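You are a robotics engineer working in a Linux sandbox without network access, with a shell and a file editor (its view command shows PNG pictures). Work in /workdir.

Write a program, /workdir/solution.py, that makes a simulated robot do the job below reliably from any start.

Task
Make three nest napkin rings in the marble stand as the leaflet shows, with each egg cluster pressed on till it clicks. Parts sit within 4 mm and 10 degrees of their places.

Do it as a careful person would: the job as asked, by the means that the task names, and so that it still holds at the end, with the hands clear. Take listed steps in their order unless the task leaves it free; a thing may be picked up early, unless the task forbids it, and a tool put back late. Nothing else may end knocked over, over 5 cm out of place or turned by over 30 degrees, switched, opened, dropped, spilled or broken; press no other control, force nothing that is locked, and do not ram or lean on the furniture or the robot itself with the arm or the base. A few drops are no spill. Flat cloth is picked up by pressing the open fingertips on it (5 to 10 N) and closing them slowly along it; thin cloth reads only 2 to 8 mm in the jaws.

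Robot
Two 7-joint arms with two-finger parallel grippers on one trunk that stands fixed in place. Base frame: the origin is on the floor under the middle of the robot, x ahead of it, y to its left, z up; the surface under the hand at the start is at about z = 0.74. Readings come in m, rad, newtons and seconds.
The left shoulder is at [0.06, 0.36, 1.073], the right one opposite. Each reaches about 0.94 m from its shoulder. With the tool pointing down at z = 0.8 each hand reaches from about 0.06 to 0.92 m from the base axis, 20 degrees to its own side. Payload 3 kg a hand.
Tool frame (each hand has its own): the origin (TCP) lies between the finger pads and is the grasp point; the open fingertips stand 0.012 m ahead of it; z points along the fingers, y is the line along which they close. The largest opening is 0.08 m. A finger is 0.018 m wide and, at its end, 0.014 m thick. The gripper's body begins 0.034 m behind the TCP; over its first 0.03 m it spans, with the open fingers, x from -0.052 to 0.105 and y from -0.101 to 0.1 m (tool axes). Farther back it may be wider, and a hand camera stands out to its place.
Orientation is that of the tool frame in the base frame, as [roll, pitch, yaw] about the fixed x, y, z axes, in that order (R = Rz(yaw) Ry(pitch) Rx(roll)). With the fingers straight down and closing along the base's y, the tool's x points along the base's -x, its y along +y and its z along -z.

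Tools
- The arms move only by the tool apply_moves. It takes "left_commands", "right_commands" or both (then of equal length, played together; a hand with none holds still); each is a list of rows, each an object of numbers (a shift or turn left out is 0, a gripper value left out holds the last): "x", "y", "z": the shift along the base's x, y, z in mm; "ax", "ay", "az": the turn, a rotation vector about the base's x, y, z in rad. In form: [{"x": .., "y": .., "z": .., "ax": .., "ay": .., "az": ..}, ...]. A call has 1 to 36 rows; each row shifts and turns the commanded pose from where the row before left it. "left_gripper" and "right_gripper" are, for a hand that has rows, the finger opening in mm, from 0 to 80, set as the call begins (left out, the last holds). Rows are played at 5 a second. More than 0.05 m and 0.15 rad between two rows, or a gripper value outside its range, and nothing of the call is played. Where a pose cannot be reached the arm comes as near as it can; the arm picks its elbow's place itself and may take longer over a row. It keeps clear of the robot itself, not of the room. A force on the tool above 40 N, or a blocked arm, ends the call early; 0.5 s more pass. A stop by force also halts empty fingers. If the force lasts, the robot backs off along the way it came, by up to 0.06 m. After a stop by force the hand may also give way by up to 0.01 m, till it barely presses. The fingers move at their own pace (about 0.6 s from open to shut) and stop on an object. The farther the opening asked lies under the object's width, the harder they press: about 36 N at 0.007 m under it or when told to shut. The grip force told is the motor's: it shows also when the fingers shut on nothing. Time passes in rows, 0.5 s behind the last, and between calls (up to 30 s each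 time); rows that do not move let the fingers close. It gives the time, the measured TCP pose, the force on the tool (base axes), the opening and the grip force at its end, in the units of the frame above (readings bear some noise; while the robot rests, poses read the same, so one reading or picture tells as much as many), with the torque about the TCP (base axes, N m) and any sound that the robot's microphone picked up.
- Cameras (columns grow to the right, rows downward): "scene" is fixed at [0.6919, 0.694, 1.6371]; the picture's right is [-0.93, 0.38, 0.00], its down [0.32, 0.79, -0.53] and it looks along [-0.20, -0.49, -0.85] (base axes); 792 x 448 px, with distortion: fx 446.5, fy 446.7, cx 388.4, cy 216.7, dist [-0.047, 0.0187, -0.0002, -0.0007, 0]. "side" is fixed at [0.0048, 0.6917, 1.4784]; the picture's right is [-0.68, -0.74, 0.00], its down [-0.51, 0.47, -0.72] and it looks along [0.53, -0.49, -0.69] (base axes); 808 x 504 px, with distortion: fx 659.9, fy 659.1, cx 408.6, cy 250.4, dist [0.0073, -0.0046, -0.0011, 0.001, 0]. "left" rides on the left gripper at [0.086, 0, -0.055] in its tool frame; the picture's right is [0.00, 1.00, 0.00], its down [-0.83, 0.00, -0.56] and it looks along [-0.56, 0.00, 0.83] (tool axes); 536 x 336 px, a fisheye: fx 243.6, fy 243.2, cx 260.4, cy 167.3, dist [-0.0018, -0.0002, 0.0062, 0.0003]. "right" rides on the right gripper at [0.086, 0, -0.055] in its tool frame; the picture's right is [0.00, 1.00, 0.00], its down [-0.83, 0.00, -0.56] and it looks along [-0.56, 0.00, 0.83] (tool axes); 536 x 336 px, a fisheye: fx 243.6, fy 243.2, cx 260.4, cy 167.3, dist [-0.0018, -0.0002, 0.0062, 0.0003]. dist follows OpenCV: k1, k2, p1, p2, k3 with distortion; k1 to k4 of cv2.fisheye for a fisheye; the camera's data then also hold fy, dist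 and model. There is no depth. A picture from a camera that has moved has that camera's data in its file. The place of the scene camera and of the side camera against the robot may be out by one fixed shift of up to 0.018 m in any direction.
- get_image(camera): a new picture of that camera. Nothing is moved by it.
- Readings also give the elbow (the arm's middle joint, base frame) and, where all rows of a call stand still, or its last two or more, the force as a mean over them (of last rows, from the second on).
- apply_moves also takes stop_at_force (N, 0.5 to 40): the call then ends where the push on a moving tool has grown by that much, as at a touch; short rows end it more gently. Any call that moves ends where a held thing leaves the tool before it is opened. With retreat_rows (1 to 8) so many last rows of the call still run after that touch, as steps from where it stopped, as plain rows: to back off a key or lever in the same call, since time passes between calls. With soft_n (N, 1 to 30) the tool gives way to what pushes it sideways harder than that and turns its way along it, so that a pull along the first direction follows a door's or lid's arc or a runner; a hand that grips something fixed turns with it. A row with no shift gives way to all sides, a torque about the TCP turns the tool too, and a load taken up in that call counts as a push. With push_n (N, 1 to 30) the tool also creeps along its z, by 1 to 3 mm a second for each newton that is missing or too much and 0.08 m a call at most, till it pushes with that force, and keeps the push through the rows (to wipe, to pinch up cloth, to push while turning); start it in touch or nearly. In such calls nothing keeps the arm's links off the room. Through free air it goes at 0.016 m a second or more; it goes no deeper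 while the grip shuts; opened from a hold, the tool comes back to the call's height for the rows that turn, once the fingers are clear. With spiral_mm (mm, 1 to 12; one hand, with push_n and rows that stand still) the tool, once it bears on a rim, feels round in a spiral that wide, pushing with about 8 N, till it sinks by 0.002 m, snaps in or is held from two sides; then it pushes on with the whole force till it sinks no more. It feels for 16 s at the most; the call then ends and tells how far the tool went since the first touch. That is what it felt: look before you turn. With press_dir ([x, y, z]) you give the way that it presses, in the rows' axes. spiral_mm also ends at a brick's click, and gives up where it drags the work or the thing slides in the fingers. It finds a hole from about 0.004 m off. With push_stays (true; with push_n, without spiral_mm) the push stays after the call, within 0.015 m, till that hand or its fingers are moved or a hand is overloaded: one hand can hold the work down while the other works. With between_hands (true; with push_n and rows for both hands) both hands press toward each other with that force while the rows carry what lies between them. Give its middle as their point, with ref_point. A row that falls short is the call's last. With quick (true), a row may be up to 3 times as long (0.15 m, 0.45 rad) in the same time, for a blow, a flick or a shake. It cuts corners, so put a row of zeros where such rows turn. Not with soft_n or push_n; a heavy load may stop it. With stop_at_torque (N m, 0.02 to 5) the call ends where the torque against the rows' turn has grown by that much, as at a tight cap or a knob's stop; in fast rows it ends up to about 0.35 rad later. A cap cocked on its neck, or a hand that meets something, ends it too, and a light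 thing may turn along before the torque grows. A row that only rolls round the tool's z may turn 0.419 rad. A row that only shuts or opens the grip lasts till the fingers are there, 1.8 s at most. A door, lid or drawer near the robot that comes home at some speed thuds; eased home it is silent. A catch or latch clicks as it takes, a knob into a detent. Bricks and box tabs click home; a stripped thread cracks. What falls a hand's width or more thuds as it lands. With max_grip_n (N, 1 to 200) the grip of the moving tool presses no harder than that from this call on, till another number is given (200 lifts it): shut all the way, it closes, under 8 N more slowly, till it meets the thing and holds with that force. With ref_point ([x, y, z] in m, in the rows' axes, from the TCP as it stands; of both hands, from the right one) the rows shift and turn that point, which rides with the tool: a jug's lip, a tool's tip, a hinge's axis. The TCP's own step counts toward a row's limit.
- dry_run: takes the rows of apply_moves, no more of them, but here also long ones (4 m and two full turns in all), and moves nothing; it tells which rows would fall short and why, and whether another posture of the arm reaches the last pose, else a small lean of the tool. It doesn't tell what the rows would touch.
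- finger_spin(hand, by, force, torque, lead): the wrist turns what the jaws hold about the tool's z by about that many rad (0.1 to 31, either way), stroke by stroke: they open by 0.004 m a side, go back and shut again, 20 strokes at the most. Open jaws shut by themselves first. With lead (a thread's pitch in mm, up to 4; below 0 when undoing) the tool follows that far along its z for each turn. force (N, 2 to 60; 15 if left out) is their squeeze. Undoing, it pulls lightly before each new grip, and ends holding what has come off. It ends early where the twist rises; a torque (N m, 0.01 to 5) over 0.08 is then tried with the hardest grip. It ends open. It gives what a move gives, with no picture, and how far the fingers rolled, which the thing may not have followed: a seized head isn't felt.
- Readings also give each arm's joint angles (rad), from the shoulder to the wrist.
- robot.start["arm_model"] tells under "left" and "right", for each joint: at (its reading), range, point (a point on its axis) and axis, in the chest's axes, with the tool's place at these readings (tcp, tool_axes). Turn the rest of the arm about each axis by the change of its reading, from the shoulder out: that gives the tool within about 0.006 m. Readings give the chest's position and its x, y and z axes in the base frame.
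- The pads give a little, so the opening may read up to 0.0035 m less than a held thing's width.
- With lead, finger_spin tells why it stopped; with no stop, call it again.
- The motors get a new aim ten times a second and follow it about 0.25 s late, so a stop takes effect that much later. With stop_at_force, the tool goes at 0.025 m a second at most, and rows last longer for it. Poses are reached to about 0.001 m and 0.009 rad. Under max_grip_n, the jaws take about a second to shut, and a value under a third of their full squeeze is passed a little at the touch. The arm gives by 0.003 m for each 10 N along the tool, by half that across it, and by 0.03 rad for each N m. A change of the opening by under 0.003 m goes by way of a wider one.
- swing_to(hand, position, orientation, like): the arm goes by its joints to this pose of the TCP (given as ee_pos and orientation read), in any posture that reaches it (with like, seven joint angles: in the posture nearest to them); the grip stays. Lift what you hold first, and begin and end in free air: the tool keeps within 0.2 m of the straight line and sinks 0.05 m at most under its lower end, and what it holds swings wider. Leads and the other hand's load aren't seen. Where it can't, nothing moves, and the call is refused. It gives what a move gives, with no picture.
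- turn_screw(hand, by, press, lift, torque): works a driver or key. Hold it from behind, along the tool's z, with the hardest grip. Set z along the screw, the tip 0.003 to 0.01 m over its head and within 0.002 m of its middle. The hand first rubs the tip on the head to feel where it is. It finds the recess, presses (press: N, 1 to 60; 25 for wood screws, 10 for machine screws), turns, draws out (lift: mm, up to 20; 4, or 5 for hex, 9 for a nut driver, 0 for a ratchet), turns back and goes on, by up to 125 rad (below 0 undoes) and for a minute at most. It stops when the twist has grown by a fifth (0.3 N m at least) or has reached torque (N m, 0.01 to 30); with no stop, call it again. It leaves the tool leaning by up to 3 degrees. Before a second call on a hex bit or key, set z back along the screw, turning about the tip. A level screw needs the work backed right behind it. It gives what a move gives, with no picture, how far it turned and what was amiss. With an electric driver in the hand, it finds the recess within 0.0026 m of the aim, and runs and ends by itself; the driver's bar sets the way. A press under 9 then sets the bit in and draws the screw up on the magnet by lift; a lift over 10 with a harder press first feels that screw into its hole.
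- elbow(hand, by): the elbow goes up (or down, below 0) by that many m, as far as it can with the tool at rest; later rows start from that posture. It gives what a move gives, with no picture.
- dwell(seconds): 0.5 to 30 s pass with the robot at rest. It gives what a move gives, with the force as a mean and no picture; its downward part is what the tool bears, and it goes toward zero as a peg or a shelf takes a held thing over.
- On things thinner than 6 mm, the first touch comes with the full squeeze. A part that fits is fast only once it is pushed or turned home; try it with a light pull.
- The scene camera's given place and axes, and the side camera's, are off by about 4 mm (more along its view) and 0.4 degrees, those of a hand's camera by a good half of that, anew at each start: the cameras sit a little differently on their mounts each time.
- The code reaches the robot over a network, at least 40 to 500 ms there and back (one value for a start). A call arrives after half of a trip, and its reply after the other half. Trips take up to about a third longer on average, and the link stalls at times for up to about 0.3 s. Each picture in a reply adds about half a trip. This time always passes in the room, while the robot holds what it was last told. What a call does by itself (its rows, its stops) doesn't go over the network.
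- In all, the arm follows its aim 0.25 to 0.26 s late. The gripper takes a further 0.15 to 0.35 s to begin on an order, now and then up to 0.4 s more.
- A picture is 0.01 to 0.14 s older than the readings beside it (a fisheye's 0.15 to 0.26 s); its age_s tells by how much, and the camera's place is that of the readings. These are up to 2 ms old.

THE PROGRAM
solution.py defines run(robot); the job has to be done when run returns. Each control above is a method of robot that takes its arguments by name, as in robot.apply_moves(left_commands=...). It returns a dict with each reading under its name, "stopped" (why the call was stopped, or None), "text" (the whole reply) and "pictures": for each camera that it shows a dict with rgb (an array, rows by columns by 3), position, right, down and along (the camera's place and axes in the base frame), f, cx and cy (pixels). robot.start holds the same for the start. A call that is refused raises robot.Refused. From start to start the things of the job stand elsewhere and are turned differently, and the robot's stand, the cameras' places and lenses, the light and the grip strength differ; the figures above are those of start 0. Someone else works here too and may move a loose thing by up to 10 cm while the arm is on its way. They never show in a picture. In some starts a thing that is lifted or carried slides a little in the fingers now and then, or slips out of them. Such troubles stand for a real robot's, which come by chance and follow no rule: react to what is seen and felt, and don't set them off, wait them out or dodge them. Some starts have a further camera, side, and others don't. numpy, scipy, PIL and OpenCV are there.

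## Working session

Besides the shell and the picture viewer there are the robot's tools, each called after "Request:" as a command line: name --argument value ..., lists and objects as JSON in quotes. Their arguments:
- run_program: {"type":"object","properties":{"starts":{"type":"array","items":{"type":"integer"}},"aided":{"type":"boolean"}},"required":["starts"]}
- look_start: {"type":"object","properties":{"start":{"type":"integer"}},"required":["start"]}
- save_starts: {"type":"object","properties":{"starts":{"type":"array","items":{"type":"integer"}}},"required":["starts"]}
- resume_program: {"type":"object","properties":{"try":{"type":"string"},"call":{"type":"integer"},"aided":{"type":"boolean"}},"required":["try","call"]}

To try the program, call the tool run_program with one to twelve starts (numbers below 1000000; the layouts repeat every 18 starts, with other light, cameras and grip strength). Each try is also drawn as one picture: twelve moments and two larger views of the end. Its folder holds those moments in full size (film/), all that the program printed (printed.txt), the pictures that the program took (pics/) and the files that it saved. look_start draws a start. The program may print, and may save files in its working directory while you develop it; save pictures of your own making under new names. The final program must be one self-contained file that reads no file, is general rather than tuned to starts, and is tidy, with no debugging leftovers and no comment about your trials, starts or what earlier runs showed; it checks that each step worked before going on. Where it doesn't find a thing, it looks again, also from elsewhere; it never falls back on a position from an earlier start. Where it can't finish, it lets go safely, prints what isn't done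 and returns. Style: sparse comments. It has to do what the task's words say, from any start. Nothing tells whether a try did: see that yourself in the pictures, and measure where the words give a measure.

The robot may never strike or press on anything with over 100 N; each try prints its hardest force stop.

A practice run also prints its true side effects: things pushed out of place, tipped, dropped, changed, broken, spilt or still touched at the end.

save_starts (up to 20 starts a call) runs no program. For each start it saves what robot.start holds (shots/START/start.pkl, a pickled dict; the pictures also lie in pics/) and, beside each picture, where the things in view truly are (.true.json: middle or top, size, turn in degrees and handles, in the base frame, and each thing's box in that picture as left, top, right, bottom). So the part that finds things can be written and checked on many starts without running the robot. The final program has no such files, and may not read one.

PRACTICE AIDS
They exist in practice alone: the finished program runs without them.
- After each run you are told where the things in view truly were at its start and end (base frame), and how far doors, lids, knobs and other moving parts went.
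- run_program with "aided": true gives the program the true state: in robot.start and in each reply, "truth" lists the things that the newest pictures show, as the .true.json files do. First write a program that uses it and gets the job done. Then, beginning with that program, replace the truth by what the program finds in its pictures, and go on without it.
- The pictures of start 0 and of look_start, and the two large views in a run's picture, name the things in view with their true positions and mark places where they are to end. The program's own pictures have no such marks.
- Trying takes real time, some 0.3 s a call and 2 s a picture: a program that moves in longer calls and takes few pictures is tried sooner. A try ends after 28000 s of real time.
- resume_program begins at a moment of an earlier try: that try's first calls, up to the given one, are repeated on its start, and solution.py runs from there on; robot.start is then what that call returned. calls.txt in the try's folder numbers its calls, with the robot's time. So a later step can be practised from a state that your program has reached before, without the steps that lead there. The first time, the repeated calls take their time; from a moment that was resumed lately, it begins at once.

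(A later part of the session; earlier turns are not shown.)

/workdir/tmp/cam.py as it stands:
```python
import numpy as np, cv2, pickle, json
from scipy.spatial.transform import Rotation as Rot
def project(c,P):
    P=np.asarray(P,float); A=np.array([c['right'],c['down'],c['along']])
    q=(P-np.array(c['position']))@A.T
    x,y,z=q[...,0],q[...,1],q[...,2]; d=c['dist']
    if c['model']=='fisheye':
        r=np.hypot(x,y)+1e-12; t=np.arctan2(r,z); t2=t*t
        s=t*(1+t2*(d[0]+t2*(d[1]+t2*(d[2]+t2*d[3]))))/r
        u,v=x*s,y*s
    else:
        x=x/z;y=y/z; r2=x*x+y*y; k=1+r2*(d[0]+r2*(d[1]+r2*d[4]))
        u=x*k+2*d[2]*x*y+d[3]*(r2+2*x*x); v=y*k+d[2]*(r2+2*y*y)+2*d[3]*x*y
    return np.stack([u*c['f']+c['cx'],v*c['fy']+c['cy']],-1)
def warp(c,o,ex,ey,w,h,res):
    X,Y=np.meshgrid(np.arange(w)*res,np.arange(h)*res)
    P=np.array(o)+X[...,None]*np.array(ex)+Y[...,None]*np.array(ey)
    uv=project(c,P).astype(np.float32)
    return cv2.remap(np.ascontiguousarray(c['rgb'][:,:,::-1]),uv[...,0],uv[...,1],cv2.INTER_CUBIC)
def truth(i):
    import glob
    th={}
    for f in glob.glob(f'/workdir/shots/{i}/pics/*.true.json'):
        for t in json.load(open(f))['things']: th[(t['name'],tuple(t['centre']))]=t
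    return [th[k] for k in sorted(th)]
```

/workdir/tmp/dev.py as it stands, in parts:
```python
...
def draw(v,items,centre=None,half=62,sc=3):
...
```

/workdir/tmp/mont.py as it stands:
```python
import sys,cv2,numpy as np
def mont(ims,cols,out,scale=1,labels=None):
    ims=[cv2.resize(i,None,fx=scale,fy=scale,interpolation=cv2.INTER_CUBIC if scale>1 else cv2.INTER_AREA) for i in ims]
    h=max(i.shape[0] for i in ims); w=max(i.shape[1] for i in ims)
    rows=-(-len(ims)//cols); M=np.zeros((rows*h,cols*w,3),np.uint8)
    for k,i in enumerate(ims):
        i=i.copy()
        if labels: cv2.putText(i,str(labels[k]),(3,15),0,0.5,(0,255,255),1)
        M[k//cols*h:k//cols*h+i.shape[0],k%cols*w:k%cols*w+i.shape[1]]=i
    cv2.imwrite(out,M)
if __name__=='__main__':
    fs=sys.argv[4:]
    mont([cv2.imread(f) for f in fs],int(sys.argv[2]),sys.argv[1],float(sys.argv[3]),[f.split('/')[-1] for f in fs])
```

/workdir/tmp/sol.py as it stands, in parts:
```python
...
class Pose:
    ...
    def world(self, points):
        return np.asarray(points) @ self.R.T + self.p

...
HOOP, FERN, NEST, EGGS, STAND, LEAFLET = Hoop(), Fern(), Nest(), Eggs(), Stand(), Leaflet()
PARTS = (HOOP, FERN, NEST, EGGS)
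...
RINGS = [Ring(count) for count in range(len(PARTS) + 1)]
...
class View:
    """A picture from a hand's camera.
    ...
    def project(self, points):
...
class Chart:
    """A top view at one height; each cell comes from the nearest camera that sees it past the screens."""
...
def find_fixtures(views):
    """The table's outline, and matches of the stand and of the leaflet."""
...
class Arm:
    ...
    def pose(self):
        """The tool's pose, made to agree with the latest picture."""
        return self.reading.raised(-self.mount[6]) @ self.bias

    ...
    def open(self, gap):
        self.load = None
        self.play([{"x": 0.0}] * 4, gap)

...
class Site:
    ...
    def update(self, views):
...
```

```bash
cd /workdir; grep -v '^\[[0-9]* [0-9]*s\]     ' runs/007_start23/log.txt | cut -c1-200 | head -120
```

```text
[3 5s] look 0 right [ 679.8 -168.8  220.4] yaw 0.0 tilt 0.0 bias [0.2 0.4 0. ] [-0.  -0.1 -0. ]
[5 8s] look 1 right [ 420.5 -169.1  219.3] yaw 0.0 tilt 0.0 bias [0.4 0.7 0.6] [-0.  -0.1 -0. ]
[10 18s] look 2 left [420.6 130.  219.7] yaw 0.0 tilt 0.0 bias [-0.7 -0.  -0. ] [-0.1 -0.1  0. ]
[12 21s] look 3 left [645.1 131.3 220. ] yaw -0.0 tilt 0.0 bias [-0.5 -0.2 -0.1] [-0.1 -0.1  0. ]
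[14 25s] look 4 left [643.7 430.  219.6] yaw -0.0 tilt 0.0 bias [-0.3 -0.3 -0.2] [-0.1 -0.   0. ]
[16 28s] look 5 left [422.9 431.2 221.5] yaw 0.0 tilt 0.3 bias [-0.4 -0.1 -0.4] [-0.  -0.1 -0.1]
[18 32s] site stand [599.6 101.5   0. ] yaw -90.4 tilt 0.0 leaflet [803.9 170.9   0. ] yaw -0.8 tilt 0.0 
      egg cluster [ 509.4 -215.7    0. ] yaw 6.8 tilt 0.0 0.69 
      fern [586.  327.6   0. ] yaw 165.1 tilt 0.0 0.67 
      fern [620.5 473.8   0. ] yaw 134.0 tilt 0.0 0.66 
      nest [ 654.7 -183.2    0. ] yaw 0.0 tilt 0.0 0.65 
      fern [741.6 421.1   0. ] yaw -0.3 tilt 0.0 0.63 
      hoop [696.5 385.2   0. ] yaw 82.7 tilt 0.0 0.62 
      nest [691.4 220.1   0. ] yaw 0.0 tilt 0.0 0.62 
      hoop [452.  247.3   0. ] yaw -53.0 tilt 0.0 0.61 
      egg cluster [531.9 -74.5   0. ] yaw 85.4 tilt 0.0 0.61 
      nest [ 616.7 -309.2    0. ] yaw 0.0 tilt 0.0 0.59 
      egg cluster [692.4  73.6   0. ] yaw -12.9 tilt 0.0 0.58 
      hoop [524.9  71.3   0. ] yaw 66.4 tilt 0.0 0.55
[18 32s] CHOOSE hoop [452.  247.3   0. ] yaw -53.0 tilt 0.0 left  [452.  247.3  44. ] yaw -53.0 tilt 0.0
[21 51s] look 6 left [589.   90.7 115.4] yaw 60.2 tilt 0.2 bias [-0.3 -0.4 -0.3] [ 0.2 -0.1  0. ]
[24 56s] look 7 left [589.8  89.5 134.1] yaw 30.1 tilt 14.6 bias [-0.8  0.   0.1] [-0.  -0.  -0.1]
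[27 60s] look 8 left [590.3  89.6 100.6] yaw 0.2 tilt 0.3 bias [-0.7 -0.2 -0.4] [ 0.  -0.1  0. ]
[30 65s] look 9 left [589.   91.1 125.4] yaw -30.1 tilt 19.8 bias [-0.2  0.2 -0.5] [-0.1 -0.1 -0. ]
[33 69s] look 10 left [591.1  89.7 114.9] yaw -59.9 tilt 0.0 bias [-0.7  0.3 -0.3] [-0.1 -0.  -0.1]
[33 69s] calibrate [0.1, 2.44, -1.1, -0.34, -0.02, -0.46, 741.18] [('stand', 5), ('nest', 3), ('egg cluster', 5), ('hoop', 5)]
[33 69s] calibrate [0.11, 2.29, -1.4, -0.35, -0.01, -0.59, 740.87] [('stand', 5), ('nest', 3), ('egg cluster', 5), ('hoop', 5)]
[36 85s] look 11 left [452.5 247.3  93.7] yaw -53.1 tilt 0.1 bias [-0.8  0.4  0. ] [-0.1  0.1 -0. ]
[36 85s] fit hoop [454.4 247.9   0. ] yaw -50.6 tilt 0.0 off [-0.9  2.3  0. ] rot [ 0.   0.  -2.4] score 0.68 e 0.68 c 0.95 n 134
[44 100s] look 12 left [624.8 200.9  85.1] yaw -90.6 tilt 0.0 bias [-0.7  0.1 -0. ] [-0.1  0.  -0. ]
[44 100s] fit hoop [624.8 200.8  40.2] yaw -90.7 tilt 0.0 off [0.2 0.  0.4] rot [-0.   0.3  0.1] score 0.69 e 0.69 c 1.00 n 94
[44 100s] fit ring0 [602.2 200.6   0. ] yaw -90.2 tilt 0.0 off [-0.8  1.9 -0. ] rot [ 0.  -0.  -0.2] score 0.90 e 0.90 c 1.00 n 76
[48 110s] LOWER hoop True [-1.  -0.3 -0.3]
[51 113s] look 13 left [602.  201.7 100.6] yaw -90.2 tilt 0.3 bias [-0.6  0.1  0.1] [-0.1  0.  -0. ]
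[51 113s] fit hoop [601.6 200.7  11. ] yaw -91.0 tilt 0.0 off [ 0.1 -0.3 -0. ] rot [ 0.  -0.   0.9] score 0.59 e 0.59 c 1.00 n 132
[51 113s] CHOOSE hoop [524.9  71.3   0. ] yaw 66.4 tilt 0.0 left  [524.9  71.3  44. ] yaw -113.6 tilt 0.0
[54 118s] look 14 left [525.9  71.7  94.6] yaw -113.7 tilt 0.3 bias [-0.3  0.3  0.1] [-0.1  0.1  0. ]
[54 118s] fit hoop [529.   70.8   0. ] yaw 66.5 tilt 0.0 off [ 1.2  4.  -0. ] rot [ 0.  -0.  -0.1] score 0.63 e 0.63 c 0.79 n 134
[63 133s] look 15 left [625.4  99.   84. ] yaw -90.2 tilt 0.2 bias [-0.5  0.1 -0. ] [-0.1  0.1  0. ]
[63 133s] fit hoop [625.5 100.8  39.7] yaw 90.6 tilt 0.7 off [0.4 0.  0.2] rot [ 0.1  0.6 -0.9] score 0.64 e 0.64 c 1.00 n 92
[63 133s] fit ring0 [601.6 101.3   0. ] yaw -90.2 tilt 0.0 off [0.6 0.1 0. ] rot [-0. -0.  0.] score 0.92 e 0.92 c 1.00 n 77
[67 144s] LOWER hoop True [-0.1  0.2 -0.2]
[70 147s] look 16 left [601.9  99.1  99.5] yaw -91.2 tilt 0.5 bias [-0.6 -0.3 -0.1] [-0.   0.1  0. ]
[70 147s] fit hoop [601.  101.6  11. ] yaw -90.9 tilt 0.0 off [ 0.3 -0.6 -0. ] rot [0.  0.  0.7] score 0.60 e 0.60 c 1.00 n 132
[70 147s] CHOOSE hoop [696.5 385.2   0. ] yaw 82.7 tilt 0.0 left  [696.5 385.2  44. ] yaw -97.3 tilt 0.0
[74 154s] look 17 left [696.7 385.5  94.3] yaw -97.2 tilt 0.4 bias [-0.6  0.3 -0.1] [-0.1  0.1  0. ]
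[74 154s] fit hoop [699.7 385.    0. ] yaw 82.5 tilt 0.0 off [0.1 3.3 0. ] rot [-0.  -0.   0.2] score 0.63 e 0.63 c 0.71 n 135
[83 172s] look 18 left [624.5   0.4  84.3] yaw -90.3 tilt 0.4 bias [-0.5  0.4 -0.1] [-0.1  0.1  0. ]
[83 172s] fit hoop [624.6   1.3  40.2] yaw 89.6 tilt 0.2 off [0.6 0.  0.2] rot [-0.   0.9  0.1] score 0.61 e 0.61 c 1.00 n 94
[83 172s] fit ring0 [601.2   1.    0. ] yaw -90.3 tilt 0.0 off [-0.2 -0.   0. ] rot [ 0. -0.  0.] score 0.92 e 0.92 c 1.00 n 77
[90 186s] LOWER hoop True [-0.3 -0.4 -0.1]
[93 189s] look 19 left [600.   -0.8  98.9] yaw -90.0 tilt 0.7 bias [-0.5  0.3  0. ] [-0.1  0.1 -0. ]
[93 189s] fit hoop [600.8   0.5  11. ] yaw -90.4 tilt 0.0 off [-0.6 -0.4  0. ] rot [0.  0.  0.1] score 0.57 e 0.57 c 1.00 n 132
[93 189s] CHOOSE fern [586.  327.6   0. ] yaw 165.1 tilt 0.0 left  [586.  327.6  13.5] yaw -104.9 tilt 0.0
[97 196s] look 20 left [585.5 326.6  55.6] yaw -105.1 tilt 0.4 bias [-0.4  0.2  0.1] [-0.   0.1 -0. ]
[97 196s] fit fern [588.3 326.9   0. ] yaw 165.4 tilt 0.0 off [-0.1  2.4  0. ] rot [-0.   0.  -0.4] score 0.70 e 0.70 c 1.00 n 68
[105 213s] look 21 left [602.  225.  116.5] yaw -0.6 tilt 0.0 bias [-0.5 -0.2 -0.2] [-0.1 -0.1 -0. ]
[105 213s] fit fern [605.4 225.  100.9] yaw -90.5 tilt 1.3 off [-2.7  0.1  2.2] rot [-0.   1.5 -0.1] score 0.62 e 0.62 c 0.81 n 41
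[105 213s] fit ring1 [601.6 200.2   0. ] yaw -90.3 tilt 0.0 off [ 0.4 -0.9 -0. ] rot [-0. -0. -0.] score 0.61 e 0.61 c 0.99 n 129
[112 228s] LOWER fern True [ 0.7 -0.5 -1.6]
[115 232s] look 22 left [597.8 199.1 116.4] yaw -0.4 tilt 1.3 bias [-0.4 -0.1 -0.3] [-0.  -0.1  0. ]
[115 232s] fit fern [602.  200.   58.6] yaw -88.4 tilt 0.0 off [-0.4 -0.2  0. ] rot [-0.   0.  -1.8] score 0.55 e 0.55 c 0.85 n 68
[115 232s] CHOOSE fern [620.5 473.8   0. ] yaw 134.0 tilt 0.0 left  [620.5 473.8  13.5] yaw 44.0 tilt 0.0
[118 237s] look 23 left [621.6 472.2  55. ] yaw 43.9 tilt 0.3 bias [-0.3 -0.6 -0.4] [ 0.  -0.2 -0. ]
[118 237s] fit fern [623.  473.9   0. ] yaw 134.1 tilt 0.0 off [-1.9 -1.6 -0. ] rot [-0.   0.  -0.1] score 0.77 e 0.77 c 1.00 n 68
[128 255s] look 24 left [601.8 123.5 115.8] yaw 0.0 tilt 0.2 bias [-0.4  0.1 -0.1] [-0.1 -0.1 -0. ]
[128 255s] fit fern [601.4 123.6 102. ] yaw 90.2 tilt 0.9 off [0.1 0.1 0.3] rot [-0.   1.1 -0.2] score 0.62 e 0.62 c 0.81 n 39
[128 255s] fit ring1 [601.1 101.3   0. ] yaw -90.9 tilt 0.0 off [0.  1.1 0. ] rot [ 0.  -0.   0.6] score 0.54 e 0.54 c 1.00 n 119
[135 271s] LOWER fern True [ 0.3  0.1 -0.6]
[138 274s] look 25 left [601.8 101.  118.4] yaw -0.5 tilt 1.1 bias [-0.5  0.  -0.3] [-0.1 -0.1 -0. ]
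[138 274s] fit fern [601.7 101.2  58.6] yaw -90.1 tilt 0.0 off [-0.6 -0.   0. ] rot [-0.  -0.  -0.2] score 0.53 e 0.55 c 0.68 n 68
[138 274s] CHOOSE fern [741.6 421.1   0. ] yaw -0.3 tilt 0.0 left  [741.6 422.6  15.1] yaw -90.3 tilt 12.0
[141 282s] look 26 left [741.6 423.9  57.3] yaw -90.0 tilt 12.0 bias [-0.7  0.  -0.1] [-0.2  0.1  0. ]
[141 282s] fit fern [744.7 421.3   0. ] yaw 0.6 tilt 0.0 off [ 0.2  3.2 -0. ] rot [-0.2  0.  -0.9] score 0.72 e 0.72 c 1.00 n 68
[149 298s] look 27 left [599.3  25.8 118.9] yaw -0.4 tilt 12.3 bias [-1.   0.3 -0.1] [-0.1 -0.1 -0. ]
[149 298s] fit fern [609.   25.7 100.1] yaw 89.4 tilt 1.8 off [-6.5 -0.1  5. ] rot [ 0.  -1.5  0.2] score 0.62 e 0.62 c 0.79 n 39
[149 298s] fit ring1 [600.8   0.4   0. ] yaw -90.2 tilt 0.0 off [-0.1 -0.9  0. ] rot [-0.   0.  -0.1] score 0.59 e 0.59 c 0.98 n 147
[157 315s] LOWER fern True [-0.3 -0.2 -6.1]
[160 319s] look 28 left [591.4   0.5 115.3] yaw 0.2 tilt 10.5 bias [-0.6 -0.2 -0.5] [-0.1 -0.1 -0. ]
[160 319s] fit fern [596.7  -1.1  58.6] yaw -90.3 tilt 0.0 off [ 4.  -1.5 -0.7] rot [0. 0. 0.] score 0.00 e 0.04 c 0.00 n 68
[160 319s] CHOOSE nest [ 616.7 -309.2    0. ] yaw 0.0 tilt 0.0 right  [ 616.7 -309.2   14.5] yaw 60.0 tilt 0.0
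[165 335s] look 29 right [621.7  91.  113.4] yaw 59.8 tilt 0.3 bias [-0.9  1.   0.2] [ 0.  -0.1  0. ]
[168 339s] look 30 right [618.9  90.9 134.4] yaw 30.1 tilt 15.2 bias [-0.4  1.2  0.2] [-0.  -0.  -0.1]
[171 344s] look 31 right [619.4  88.3 100.6] yaw 0.1 tilt 0.4 bias [-0.1  0.6  0.1] [-0.1 -0.1 -0. ]
[174 349s] look 32 right [620.8  90.3 124.9] yaw -30.0 tilt 20.2 bias [0.5 0.7 0.7] [-0.1 -0.1 -0. ]
[177 353s] look 33 right [618.9  89.6 114.7] yaw -60.1 tilt 0.2 bias [0.6 0.  0.5] [-0.2 -0.   0. ]
[177 353s] calibrate [2.54, -0.37, -2.6, -0.03, 0.28, 0.16, 740.87] [('stand', 5), ('nest', 5), ('egg cluster', 3), ('egg cluster', 5)]
[177 353s] calibrate [2.37, -0.43, -3.0, -0.04, 0.36, 0.27, 740.71] [('stand', 5), ('nest', 5), ('egg cluster', 5)]
[180 369s] look 34 right [ 617.2 -307.5   56.5] yaw 59.9 tilt 0.4 bias [-1.3  1.1  0.2] [ 0. -0. -0.]
[180 369s] fit nest [ 614.1 -307.4    0. ] yaw 0.0 tilt 0.0 off [-0.2  3.2 -0. ] rot [0. 0. 0.] score 0.62 e 0.62 c 1.00 n 132
[193 392s] look 35 right [601.3 198.6 118.5] yaw 89.7 tilt 0.1 bias [-1.5  0.4  0.3] [ 0.1 -0.   0. ]
[193 392s] fit nest [601.7 198.3 102.8] yaw 29.7 tilt 1.0 off [ 0.  -0.3 -0.1] rot [-0.  1. -0.] score 0.54 e 0.54 c 0.92 n 119
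[193 392s] fit ring2 [601.3 201.1   0. ] yaw -89.9 tilt 0.0 off [-0.8  0.4 -0. ] rot [ 0.  -0.  -0.3] score 0.63 e 0.63 c 0.78 n 141
[200 406s] LOWER nest True [ 0.9 -0.   0.1]
[203 409s] look 36 right [601.7 200.7 126.8] yaw 90.2 tilt 1.3 bias [-1.3  0.2  0.2] [ 0.1 -0.1  0. ]
[203 409s] fit nest [602.2 200.7  67.2] yaw -90.3 tilt 0.0 off [ 0.5 -0.9 -0. ] rot [0. 0. 0.] score 0.58 e 0.58 c 1.00 n 132
[203 409s] CHOOSE nest [ 654.7 -183.2    0. ] yaw 0.0 tilt 0.0 right  [ 654.7 -183.2   14.5] yaw 60.0 tilt 0.0
[206 416s] look 37 right [ 653.4 -183.    55.4] yaw 60.3 tilt 0.2 bias [-0.8  1.   0.4] [ 0.  -0.1 -0. ]
[206 416s] fit nest [ 653.  -180.8    0. ] yaw 0.0 tilt 0.0 off [-1.2  2.7  0. ] rot [0. 0. 0.] score 0.55 e 0.55 c 0.98 n 132
[219 437s] look 38 right [600.9  99.4 117.4] yaw 89.4 tilt 0.4 bias [-1.2  0.6  0.5] [ 0.1 -0.   0. ]
[219 437s] fit nest [600.9  99.2 103.8] yaw 29.4 tilt 0.5 off [ 0.3 -0.1 -0.3] rot [ 0.   0.9 -0. ] score 0.58 e 0.58 c 0.92 n 120
[219 437s] fit ring2 [600.7 102.    0. ] yaw -89.6 tilt 0.0 off [-0.9  0.2  0. ] rot [-0.   0.  -0.6] score 0.52 e 0.61 c 0.60 n 148
[224 447s] LOWER nest True [0.1 0.1 0.5]
[227 451s] look 39 right [600.  101.8 127.2] yaw 89.9 tilt 1.0 bias [-1.1  0.5  0.2] [ 0.1  0.  -0. ]
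[227 451s] fit nest [601.2 101.9  67.2] yaw -90.3 tilt 0.0 off [ 0.1 -0.5 -0. ] rot [0. 0. 0.] score 0.55 e 0.55 c 0.96 n 132
[227 451s] CHOOSE nest [691.4 220.1   0. ] yaw 0.0 tilt 0.0 left  [693.8 219.2  17. ] yaw -20.0 tilt 22.0
[232 467s] look 40 left [693.1 219.5  59. ] yaw -20.0 tilt 22.4 bias [-0.6 -0.1 -0.3] [-0.1 -0.1 -0.1]
[232 467s] fit nest [694.3 221.    0. ] yaw 0.0 tilt 0.0 off [-2.3  1.8 -0.9] rot [0. 0. 0.] score 0.66 e 0.66 c 0.99 n 124
[242 484s] look 41 left [600.3   0.  120.7] yaw -80.2 tilt 22.0 bias [-0.3  0.2 -0.1] [-0.1  0.1 -0.1]
[242 484s] fit nest [599.9   2.9 104.5] yaw -60.3 tilt 1.8 off [ 0.5 -0.  -0.4] rot [-0.   1.9  0. ] score 0.58 e 0.58 c 0.95 n 120
[242 484s] fit ring2 [601.    1.8   0. ] yaw -89.6 tilt 0.0 off [-0.4  0.7 -0.1] rot [ 0.2  0.  -0.6] score 0.00 e 0.55 c 0.00 n 64
[242 484s] SETBACK the stand is no longer where it was
[247 498s] look 42 right [ 642.7 -135.3  220.1] yaw 17.3 tilt 0.3 bias [-0.1  1.1  0.2] [-0.  -0.2  0.1]
[249 502s] look 43 right [ 387.1 -135.4  220.3] yaw 17.2 tilt 0.3 bias [-0.2  0.9  0.2] [-0. -0. -0.]
[254 513s] look 44 left [384.6 164.5 219.2] yaw 17.5 tilt 0.5 bias [-0.5 -0.4 -0.1] [-0.  0.  0.]
[256 516s] look 45 left [609.6 162.6 220.4] yaw 17.0 tilt 0.1 bias [-0.5 -0.1 -0.4] [-0.  -0.1  0. ]
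[258 520s] look 46 left [611.2 464.5 220.6] yaw 17.3 tilt 0.2 bias [-0.5 -0.1 -0.3] [-0.  -0.1  0. ]
[260 524s] look 47 left [383.6 467.8 219.6] yaw 17.3 tilt 0.2 bias [-0.8 -0.  -0.3] [-0.  -0.1 -0. ]
[262 528s] SETBACK the stand wasn't found
[265 536s] look 48 right [ 642.1 -206.2  218.8] yaw -17.5 tilt 0.0 bias [0.7 0.7 0.3] [-0.1 -0.1  0.1]
```

View /workdir/runs/007_start23/film.png

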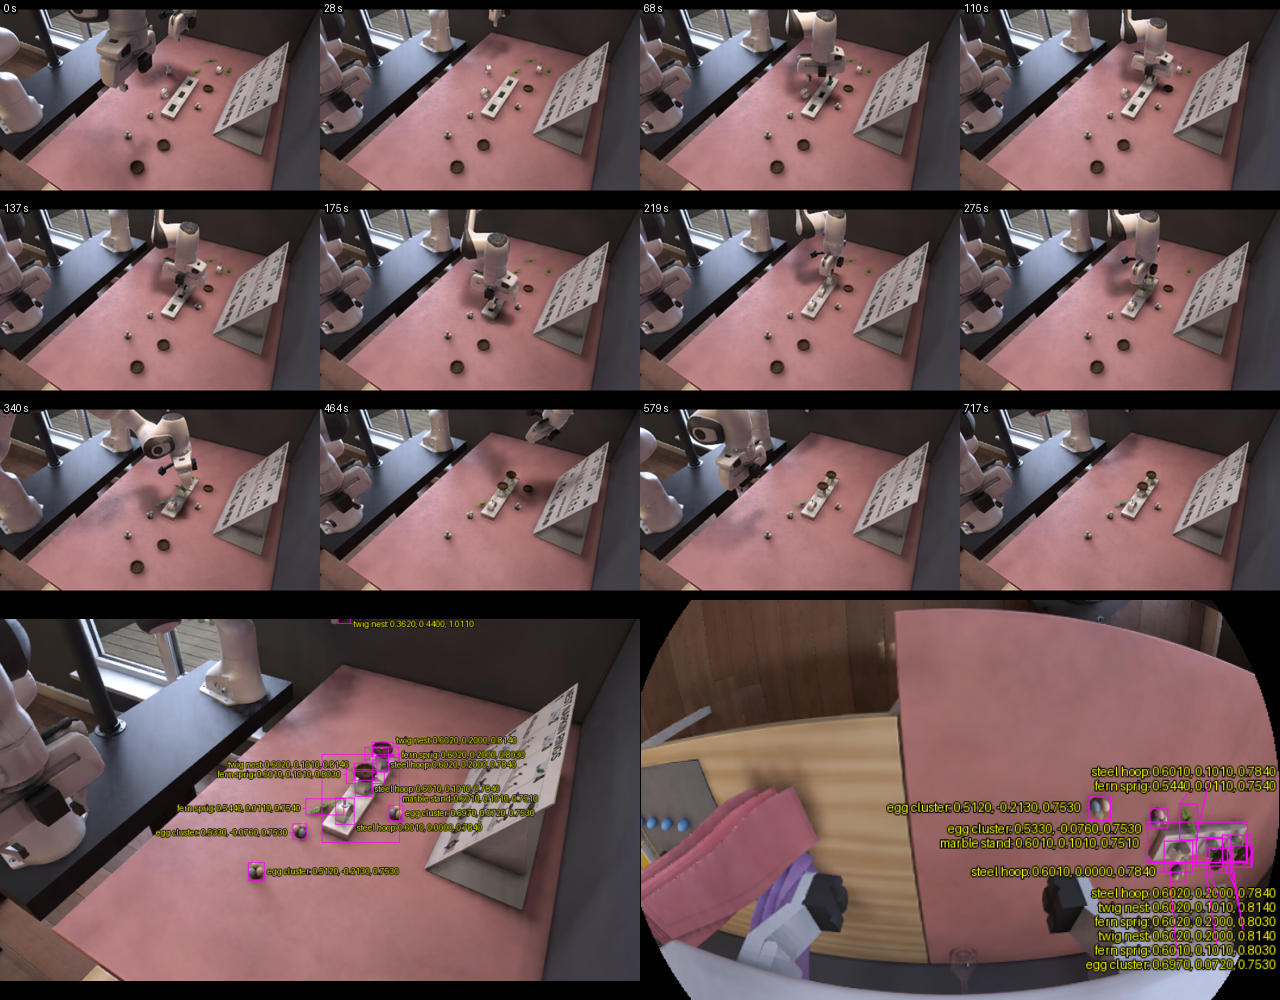

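```bash
cd /workdir && cat > tmp/sh.py <<'E'
from dev import *
SH={s.name:s for s in (*PARTS,STAND,LEAFLET)}; SH.update({f'ring{i}':r for i,r in enumerate(RINGS)})
def load(run): return pickle.load(open(f'/workdir/runs/{run}/shots.pkl','rb'))
def view(s): return View(s['cam'],s['gap'],s['mount'].copy())
def fits(s): return [(SH[n],Pose(p,R)) for n,p,R,sc in s['fits']]
if __name__=='__main__':
    ims=[];lab=[]; half=int(sys.argv[1]); sc=float(sys.argv[2]); cols=int(sys.argv[3])
    for a in sys.argv[4:]:
        run,ks=a.split(':'); S=load(run)
        for k in ks.split(','):
            raw=k.endswith('r'); s=S[int(k.rstrip('r'))]; v=view(s); F=fits(s)
            c=v.project(F[0][1].world(F[0][0].hull.mean(0))) if F else np.array([260.,168])
            ims.append(draw(v,[] if raw else F,centre=c,half=half,sc=sc)); lab.append(k)
    mont(ims,cols,'/workdir/tmp/a.png',1,lab)
E
python tmp/sh.py 55 4 3 007_start23:21r,24r,27r,21,24,27; grep -v '^\[[0-9]* [0-9]*s\]     ' runs/007_start20/log.txt | cut -c1-200 | grep -B6 -m2 SETBACK
```

```text
[75 158s] LOWER hoop True [ 0.1 -0.5 -0.2]
[78 161s] look 16 left [577.5 223.3 100.3] yaw -76.0 tilt 0.5 bias [ 0.  -0.3  0.1] [0.  0.1 0.1]
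[78 161s] fit hoop [577.6 223.4  11. ] yaw -76.2 tilt 0.0 off [-0.  -0.1  0. ] rot [ 0.  -0.   0.3] score 0.63 e 0.63 c 1.00 n 132
[78 161s] CHOOSE hoop [744.4 250.8   0. ] yaw 81.9 tilt 0.0 left post [744.4 250.8  62. ] yaw -38.1 tilt 0.0
[81 166s] look 17 left [744.1 251.6 112.2] yaw -38.0 tilt 0.0 bias [0.1 0.1 0.3] [-0.   0.   0.1]
[81 166s] fit hoop [742.3 252.1   0. ] yaw 82.5 tilt 0.0 off [ 2.4 -0.3  0. ] rot [ 0.  -0.  -0.6] score 0.00 e 0.62 c 0.00 n 157
[81 166s] SETBACK a hoop is no longer where it was
--
      egg cluster [462.2 125.8   0. ] yaw -58.9 tilt 0.0 0.54 
      egg cluster [692.1 282.3   0. ] yaw -172.9 tilt 0.0 0.53 
      hoop [742.6 252.1   0. ] yaw -97.7 tilt 0.0 0.53
[101 209s] CHOOSE hoop [742.6 252.1   0. ] yaw -97.7 tilt 0.0 left post [742.6 252.1  62. ] yaw -37.7 tilt 0.0
[104 230s] look 24 left [740.6 251.8 111.7] yaw -37.6 tilt 0.0 bias [-0.2  0.3  0.2] [-0.1  0.1  0.1]
[104 230s] fit hoop [742.5 252.1   0. ] yaw -97.5 tilt 0.0 off [ 0.1 -0.  -0. ] rot [-0.   0.  -0.2] score 0.00 e 0.61 c 0.00 n 158
[104 230s] SETBACK a hoop is no longer where it was
```

View /workdir/tmp/a.png

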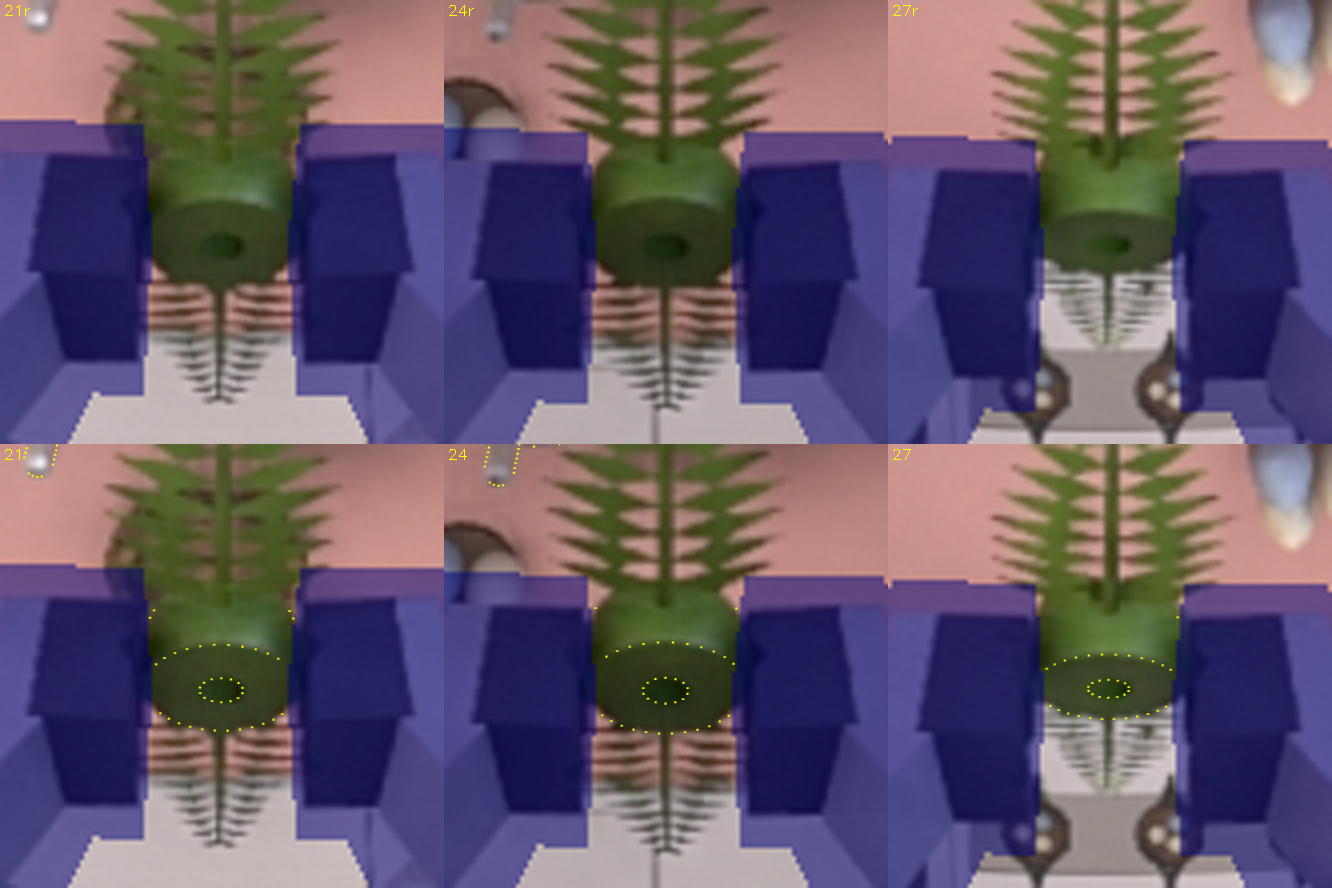

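```bash
cd /workdir && grep -E '^\[(15[0-9]|4[5-9]|50|10[6-9]|11[0-4]|19[4-9]|20[0-2]|3[7-9]|4[0-3]) [0-9]*s\]     ' runs/007_start23/log.txt | cut -c1-260; cat > tmp/q.py <<'E'
from sh import *
S=load('007_start23'); V=[view(s) for s in S[42:48]]
o,st,lf=find_fixtures(V)
for m in st+lf: print(m.shape.name,m.pose.p,np.degrees(m.pose.yaw),m.edge,m.colour)
c=Chart(V,22)
mont([np.uint8(255*np.dstack([c.layers['pale'],c.layers['green'],c.layers['table']]))]+[draw(v,[],half=0,sc=1) for v in V[2:4]],3,'tmp/a.png')
E
python tmp/q.py
```

```text
[37 87s]     l 3 [ 2.   0.6 -7.7] {} -> [454.3 247.9 827.4] gap 45.9 F [0.3, 0.3, -0.4]  ["left joints allow a turn about the tool's z of: [3.84, -2.618]"]
[38 90s]     l 12 [ -0.8   0.4 -40. ] {'stop_at_force': 5} -> [453.7 248.5 787.6] gap 45.9 F [0.2, 0.5, -0.3]  ["left joints allow a turn about the tool's z of: [3.84, -3.491]"]
[39 92s]     l 4 [-0.2 -0.2 -2.7] {'stop_at_force': 4} -> [452.9 247.2 785.5] gap 45.9 F [0.4, -0.4, -0.8]  ["left joints allow a turn about the tool's z of: [3.84, -3.491]"]
[40 95s]     l 7 [0. 0. 0.] {'max_grip_n': 20, 'left_gripper': 0.0} -> [452.6 247.7 785.3] gap 21.6 F [0.0, 0.6, 0.3]  ["left joints allow a turn about the tool's z of: [3.84, -3.491]"]
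[41 96s]     l 3 [ 0.  0. 12.] {} -> [452.6 248.4 797.4] gap 21.6 F [-0.3, 1.2, -0.5]  ["left joints allow a turn about the tool's z of: [3.84, -3.491]"]
[42 97s]     l 3 [ 0.   0.  27.9] {} -> [452.  248.6 825.2] gap 21.6 F [-0.1, 1.1, -1.2]  ["left joints allow a turn about the tool's z of: [3.84, -2.618]"]
[43 100s]     l 11 [171.5 -46.7   0.1] {} -> [624.7 201.6 825.9] gap 21.6 F [0.0, 0.1, -0.6]  ["left joints allow a turn about the tool's z of: [2.967, -4.014]"]
[45 103s]     l 3 [-22.5   0.1 -10.2] {} -> [601.3 201.7 815.9] gap 21.6 F [0.0, -0.3, -0.8]  ["left joints allow a turn about the tool's z of: [2.967, -4.014]"]
[46 104s]     l 3 [ 0.8 -0.  -5.7] {} -> [602.9 201.1 808.9] gap 21.6 F [0.3, 0.1, 0.2]  ["left joints allow a turn about the tool's z of: [3.142, -4.014]"]
[47 106s]     l 3 [-0.8  0.6  1.3] {} -> [602.2 201.9 810.5] gap 21.6 F [0.1, 1.5, -0.4]  ["left joints allow a turn about the tool's z of: [2.967, -4.014]"]
[48 110s]     l 18 [  0.    0.  -16.8] {'stop_at_force': 4} -> [601.  201.3 796.4] gap 21.6 F [-0.3, 0.4, 0.2] stopped in row 17 (left hand): the force on the tool changed by as much as was asked; the commanded pose now lies on the row's line, as far along as 
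[49 112s]     l 4 [0. 0. 0.] {'left_gripper': 36.0} -> [601.1 201.3 796.4] gap 36.4 F [1.0, -0.6, 0.2]  ["left joints allow a turn about the tool's z of: [3.142, -4.014]"]
[50 113s]     l 5 [ 0.  0. 45.] {} -> [601.9 202.3 841.6] gap 36.4 F [-0.3, 0.0, -0.3]  ["left joints allow a turn about the tool's z of: [2.967, -4.014]"]
[106 216s]     l 4 [ -4.2 -24.9 -16. ] {} -> [597.8 201.1 840.2] gap 17.4 F [-1.0, -0.4, 0.6]  ["left joints allow a turn about the tool's z of: [4.712, -2.443]"]
[107 217s]     l 3 [-0.4 -0.8 -4.6] {} -> [596.8 199.5 836.6] gap 17.4 F [-0.6, 0.6, 0.1]  ["left joints allow a turn about the tool's z of: [4.712, -2.443]"]
[108 219s]     l 3 [ 0.6  0.8 -1. ] {} -> [597.4 201.3 834.5] gap 17.4 F [-0.1, -0.8, -0.8]  ["left joints allow a turn about the tool's z of: [4.712, -2.443]"]
[109 220s]     l 3 [-0.  -1.   1.1] {} -> [598.  200.1 836.1] gap 17.4 F [0.2, -0.2, 0.2]  ["left joints allow a turn about the tool's z of: [4.712, -2.443]"]
[110 221s]     l 3 [-0.6  0.2 -0.5] {} -> [596.4 200.8 836.8] gap 17.4 F [0.1, -0.5, 0.7]  ["left joints allow a turn about the tool's z of: [4.712, -2.443]"]
[111 222s]     l 3 [ 1.  -0.5 -1.2] {} -> [597.5 200.4 834.8] gap 17.4 F [0.9, -1.2, 0.9]  ["left joints allow a turn about the tool's z of: [4.712, -2.443]"]
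[112 228s]     l 25 [  0.    0.  -23.1] {'stop_at_force': 4} -> [598.  199.7 813.1] gap 17.4 F [0.8, 0.1, -0.1]  ["left joints allow a turn about the tool's z of: [4.712, -2.443]"]
[113 230s]     l 4 [0. 0. 0.] {'left_gripper': 31.0} -> [598.1 199.7 813.1] gap 31.3 F [0.0, 0.2, 0.4]  ["left joints allow a turn about the tool's z of: [4.712, -2.443]"]
[114 232s]     l 5 [ 0.  0. 45.] {} -> [597.5 199.2 857. ] gap 31.3 F [-1.0, 0.4, 0.5]  ["left joints allow a turn about the tool's z of: [4.712, -2.443]"]
[150 300s]     l 4 [ -7.6 -25.4 -14.8] {} -> [590.5  -0.4 844.3] gap 16.8 F [0.2, -0.7, -0.5]  ["left joints allow a turn about the tool's z of: [4.887, -2.094]"]
[151 302s]     l 3 [ 0.3  0.5 -5. ] {} -> [591.6   0.7 839.6] gap 16.8 F [0.3, -0.6, 0.2]  ["left joints allow a turn about the tool's z of: [4.887, -2.094]"]
[152 303s]     l 3 [-0.8 -0.6 -0.3] {} -> [591.1  -0.  838.8] gap 16.8 F [0.1, 0.4, 0.2]  ["left joints allow a turn about the tool's z of: [4.887, -2.094]"]
[153 304s]     l 3 [-0.3  0.1  0.5] {} -> [590.   -0.2 838.7] gap 16.8 F [0.2, 0.3, -0.2]  ["left joints allow a turn about the tool's z of: [4.887, -2.094]"]
[154 306s]     l 3 [0.8 0.3 0.6] {} -> [590.9   0.4 840.5] gap 16.8 F [0.0, 0.0, 0.4]  ["left joints allow a turn about the tool's z of: [4.887, -2.094]"]
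[155 307s]     l 3 [-0.1 -0.3 -1.2] {} -> [590.9   0.3 839.3] gap 16.8 F [0.2, 0.3, 0.8]  ["left joints allow a turn about the tool's z of: [4.887, -2.094]"]
[156 310s]     l 25 [  0.    0.  -23.9] {'stop_at_force': 4} -> [591.8   0.4 833.9] gap 16.8 F [-0.2, -0.8, 0.8] stopped in row 8 (left hand): the force on the tool changed by as much as was asked; the commanded pose now lies on the row's line, as far along as
[157 315s]     l 25 [  0.    0.  -23.5] {'stop_at_force': 8} -> [590.5   0.1 812.3] gap 17.0 F [-2.6, 0.2, 2.6]  ["left joints allow a turn about the tool's z of: [4.887, -2.094]"]
[158 317s]     l 4 [0. 0. 0.] {'left_gripper': 31.0} -> [591.1   0.8 811.1] gap 31.1 F [-0.8, 0.3, -0.4]  ["left joints allow a turn about the tool's z of: [4.887, -2.094]"]
[159 319s]     l 5 [ 0.  0. 45.] {} -> [590.9   0.7 855.6] gap 31.1 F [-0.1, 0.3, -0.5]  ["left joints allow a turn about the tool's z of: [4.887, -2.094]"]
[194 395s]     r 3 [ -0.3   2.5 -17.8] {} -> [602.  200.1 841.3] gap 50.1 F [0.2, 0.2, -0.7]  ["right joints allow a turn about the tool's z of: [2.967, -3.142]"]
[195 396s]     r 3 [-0.6 -0.5 -5.1] {} -> [600.8 199.8 835.8] gap 50.1 F [0.5, 0.1, 0.0]  ["right joints allow a turn about the tool's z of: [2.967, -3.142]"]
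[196 397s]     r 3 [ 0.6 -0.2  0.4] {} -> [601.6 200.  837. ] gap 50.1 F [-0.4, -0.1, -0.2]  ["right joints allow a turn about the tool's z of: [2.967, -3.142]"]
[197 398s]     r 3 [-0.2 -0.4 -0.8] {} -> [602.1 199.5 835.8] gap 50.1 F [0.0, 0.0, -1.2]  ["right joints allow a turn about the tool's z of: [2.967, -3.142]"]
[198 400s]     r 3 [-0.7  0.1  0.4] {} -> [600.8 199.8 837.6] gap 50.1 F [0.1, 0.7, 0.5]  ["right joints allow a turn about the tool's z of: [2.967, -3.142]"]
[199 401s]     r 3 [ 0.6 -0.2 -1.4] {} -> [602.  199.4 835.4] gap 50.1 F [-0.8, 0.0, -1.0]  ["right joints allow a turn about the tool's z of: [2.967, -3.142]"]
[200 406s]     r 16 [  0.    0.  -14.5] {'stop_at_force': 4} -> [602.4 199.5 824. ] gap 50.1 F [-0.4, -0.1, 0.3] stopped in row 16 (right hand): the force on the tool changed by as much as was asked; the commanded pose now lies on the row's line, as far along 
[201 408s]     r 4 [0. 0. 0.] {'right_gripper': 63.5} -> [602.4 199.6 824. ] gap 63.3 F [0.0, -0.2, -0.9]  ["right joints allow a turn about the tool's z of: [2.967, -3.142]"]
[202 409s]     r 5 [ 0.  0. 45.] {} -> [601.9 199.4 867.7] gap 63.3 F [0.5, 0.0, -0.3]  ["right joints allow a turn about the tool's z of: [2.967, -3.142]"]
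stand [602.17 101.56   0.  ] 89.93388502108621 0.2716240513967166 0.7272819850755774
stand [944.33  33.72   0.  ] 16.399149872657677 0.25250286755624085 1.0
stand [931.39  39.59   0.  ] 20.52816142679041 0.15812606442361563 1.0
leaflet [572.61  73.96   0.  ] 0.8906730632626951 0.39839925118308894 0.7333333333333333
leaflet [571.57 137.65   0.  ] 0.8770665674277759 0.374576842278444 0.7054344177246094
```

View /workdir/tmp/a.png

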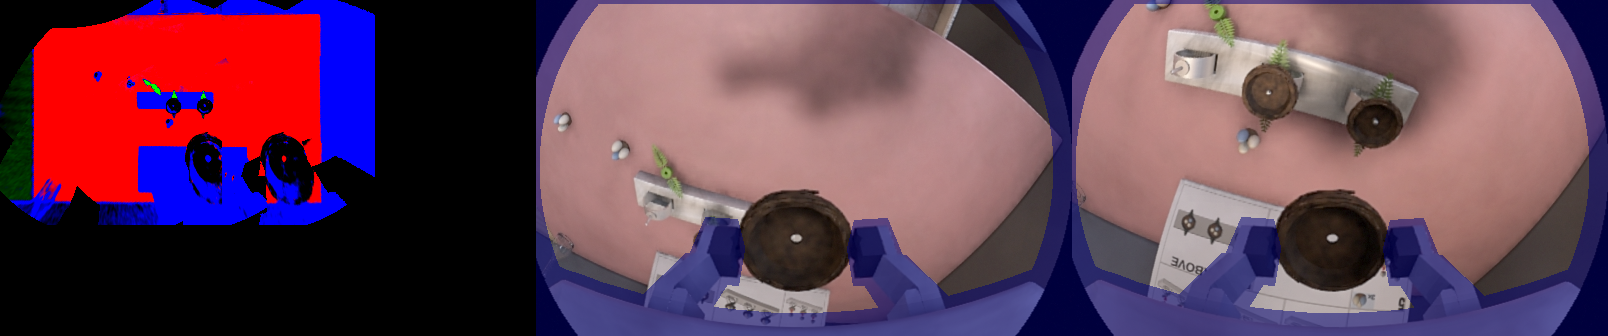

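```bash
cd /workdir && head -c 900 runs/007_start23/calls.txt; cat > tmp/err.py <<'E'
import re,sys,numpy as np
np.set_printoptions(precision=2,suppress=True,linewidth=200)
D=[]
for run in sys.argv[1:]:
    prev={}
    for l in open(f'runs/{run}/log.txt'):
        m=re.match(r'\[(\d+) (\d+)s\]     ([lr]) (\d+) \[(.*?)\] (\{.*?\}) -> \[(.*?)\]',l)
        if not m: continue
        d=np.array(m[5].split(),float); p=np.array(m[7].split(),float); h=m[3]
        st='stopped' in l
        if h in prev and not st:
            p0,e0=prev[h]
            e=None if e0 is None else e0+p-p0-d
            if e is not None: D.append((d,e0,e,int(m[4]),'stop_at' in m[6],int(m[1])))
            prev[h]=(p,e)
        else: prev[h]=(p,np.zeros(3) if h not in prev else None)
for d,e0,e,n,s,k in D[:75]: print(k,n,s,d,e)
E
python tmp/err.py 007_start23 | tail -52
```

```text
1 2.3 s apply_moves
2 4.6 s apply_moves
3 4.9 s get_image
4 8.4 s apply_moves
5 8.6 s get_image
6 10.6 s apply_moves
7 13.7 s apply_moves
8 15.9 s apply_moves
9 17.6 s apply_moves
10 17.8 s get_image
11 21.1 s apply_moves
12 21.3 s get_image
13 25.0 s apply_moves
14 25.2 s get_image
15 28.4 s apply_moves
16 28.6 s get_image
17 30.5 s apply_moves
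18 32.2 s apply_moves
19 48.5 s apply_moves
20 51.0 s apply_moves
21 51.2 s get_image
22 52.7 s apply_moves
23 55.6 s apply_moves
24 55.9 s get_image
25 58.5 s apply_moves
26 60.3 s apply_moves
27 60.5 s get_image
28 61.9 s apply_moves
29 64.8 s apply_moves
30 65.0 s get_image
31 67.9 s apply_moves
32 69.4 s apply_moves
33 69.7 s get_image
34 83.5 s apply_moves
35 85.0 s apply_moves
36 85.2 s get_image
37 87.1 s apply_moves
38 90.3 s apply_moves
39 91.8 s apply_moves
40 94.6 s apply_moves
41 95.9 s apply_moves
42 97.3 s apply_moves
43 100.3 s app19 17 False [ 229.3 -350.3    0. ] [ 1.4  0.3 -0.6]
20 9 False [  -0.2    1.3 -164. ] [ 0.2  1.2 -0.1]
22 3 False [ 0.   0.  19.6] [ 1.3  1.4 -0.2]
23 10 False [-0.1 -0.9  0.1] [ 0.9  0.6 -0.9]
25 9 False [0.2 0.5 0. ] [ 0.5  1.  -0.8]
26 5 False [  0.3  -0.  -34. ] [ 0.9  0.8 -0.7]
28 3 False [ 0.   0.  24.4] [ 0.6  0.  -1. ]
29 11 False [-0.   1.2  0.3] [-0.1  0.9 -0.6]
31 10 False [ 1.  -1.1  0. ] [ 0.   1.5 -0.6]
32 4 False [  0.1  -0.5 -10.5] [ 0.7  1.5 -0.5]
34 10 False [-139.   157.6    0. ] [-0.3  1.9 -1.2]
35 4 False [  0.9  -0.5 -19.3] [-0.1  2.  -1.2]
37 3 False [ 2.   0.6 -7.7] [ 0.6  1.6 -0.7]
38 12 True [ -0.8   0.4 -40. ] [ 0.8  1.8 -0.5]
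39 4 True [-0.2 -0.2 -2.7] [0.2 0.7 0.1]
40 7 False [0. 0. 0.] [-0.1  1.2 -0.1]
41 3 False [ 0.  0. 12.] [-0.1  1.9  0. ]
42 3 False [ 0.   0.  27.9] [-0.7  2.1 -0.1]
43 11 False [171.5 -46.7   0.1] [0.5 1.8 0.5]
45 3 False [-22.5   0.1 -10.2] [-0.4  1.8  0.7]
46 3 False [ 0.8 -0.  -5.7] [ 0.4  1.2 -0.6]
47 3 False [-0.8  0.6  1.3] [ 0.5  1.4 -0.3]
163 24 False [261.3 531.1   0. ] [-1.2  0.1  0.4]
164 9 False [   1.     0.2 -165. ] [-0.  -0.2 -1.6]
166 3 False [ 0.   0.  21.6] [ 0.8 -0.3  0.2]
167 10 False [-2.5 -0.9 -1.8] [-0.5  0.7 -0.5]
169 9 False [ 1.1 -0.9  0. ] [-0.1  0.7 -0.6]
170 5 False [ -1.    0.  -34.2] [-0.4 -0.4 -0.1]
172 3 False [ 0.   0.  24.4] [-1.   0.2 -0.5]
173 11 False [1.2 1.1 0.4] [ 0.1  0.2 -0.2]
175 10 False [-0.8 -0.3  0. ] [-0.   0.3  0.8]
176 4 False [ -0.5   0.  -10.7] [-0.4  0.2  0.3]
178 26 False [  -2.2 -398.8    0. ] [-0.1  0.6 -0.9]
179 6 False [ -0.2   0.6 -56.3] [ 0.3  0.1 -1.1]
181 3 False [ -3.1   0.2 -23.5] [ 0.4  0.2 -1.4]
182 5 True [ -0.1  -0.1 -15.7] [ 0.7 -0.3 -0.5]
183 3 False [-0.3  0.5 -1. ] [0.4 0.3 0.1]
184 3 False [ 0.3 -0.6 -0.5] [-0.3 -0.  -0.2]
185 3 False [0.7 0.3 0.3] [ 0.7 -0.4  0.3]
186 3 False [-1.   0.4 -0.6] [-0.  -0.7 -0.2]
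187 3 False [0.7 0.3 0.6] [-0.1 -0.2 -0.9]
188 3 True [ 0.1 -0.5 -1.9] [-0.3  0.2  0.4]
189 7 False [0. 0. 0.] [-0.3  0.1  0.4]
190 3 False [ 0.  0. 12.] [-0.   0.1 -0.2]
191 6 False [ 0.   0.  91.6] [-0.2  0.5  0. ]
192 22 False [-12.3 507.2  -0.2] [-0.5 -1.3 -0.2]
194 3 False [ -0.3   2.5 -17.8] [ 0.1 -0.8 -0.6]
195 3 False [-0.6 -0.5 -5.1] [-0.5 -0.6 -1. ]
196 3 False [ 0.6 -0.2  0.4] [-0.3 -0.2 -0.2]
197 3 False [-0.2 -0.4 -0.8] [ 0.4 -0.3 -0.6]
198 3 False [-0.7  0.1  0.4] [-0.2 -0.1  0.8]
199 3 False [ 0.6 -0.2 -1.4] [ 0.4 -0.3  0. ]
```

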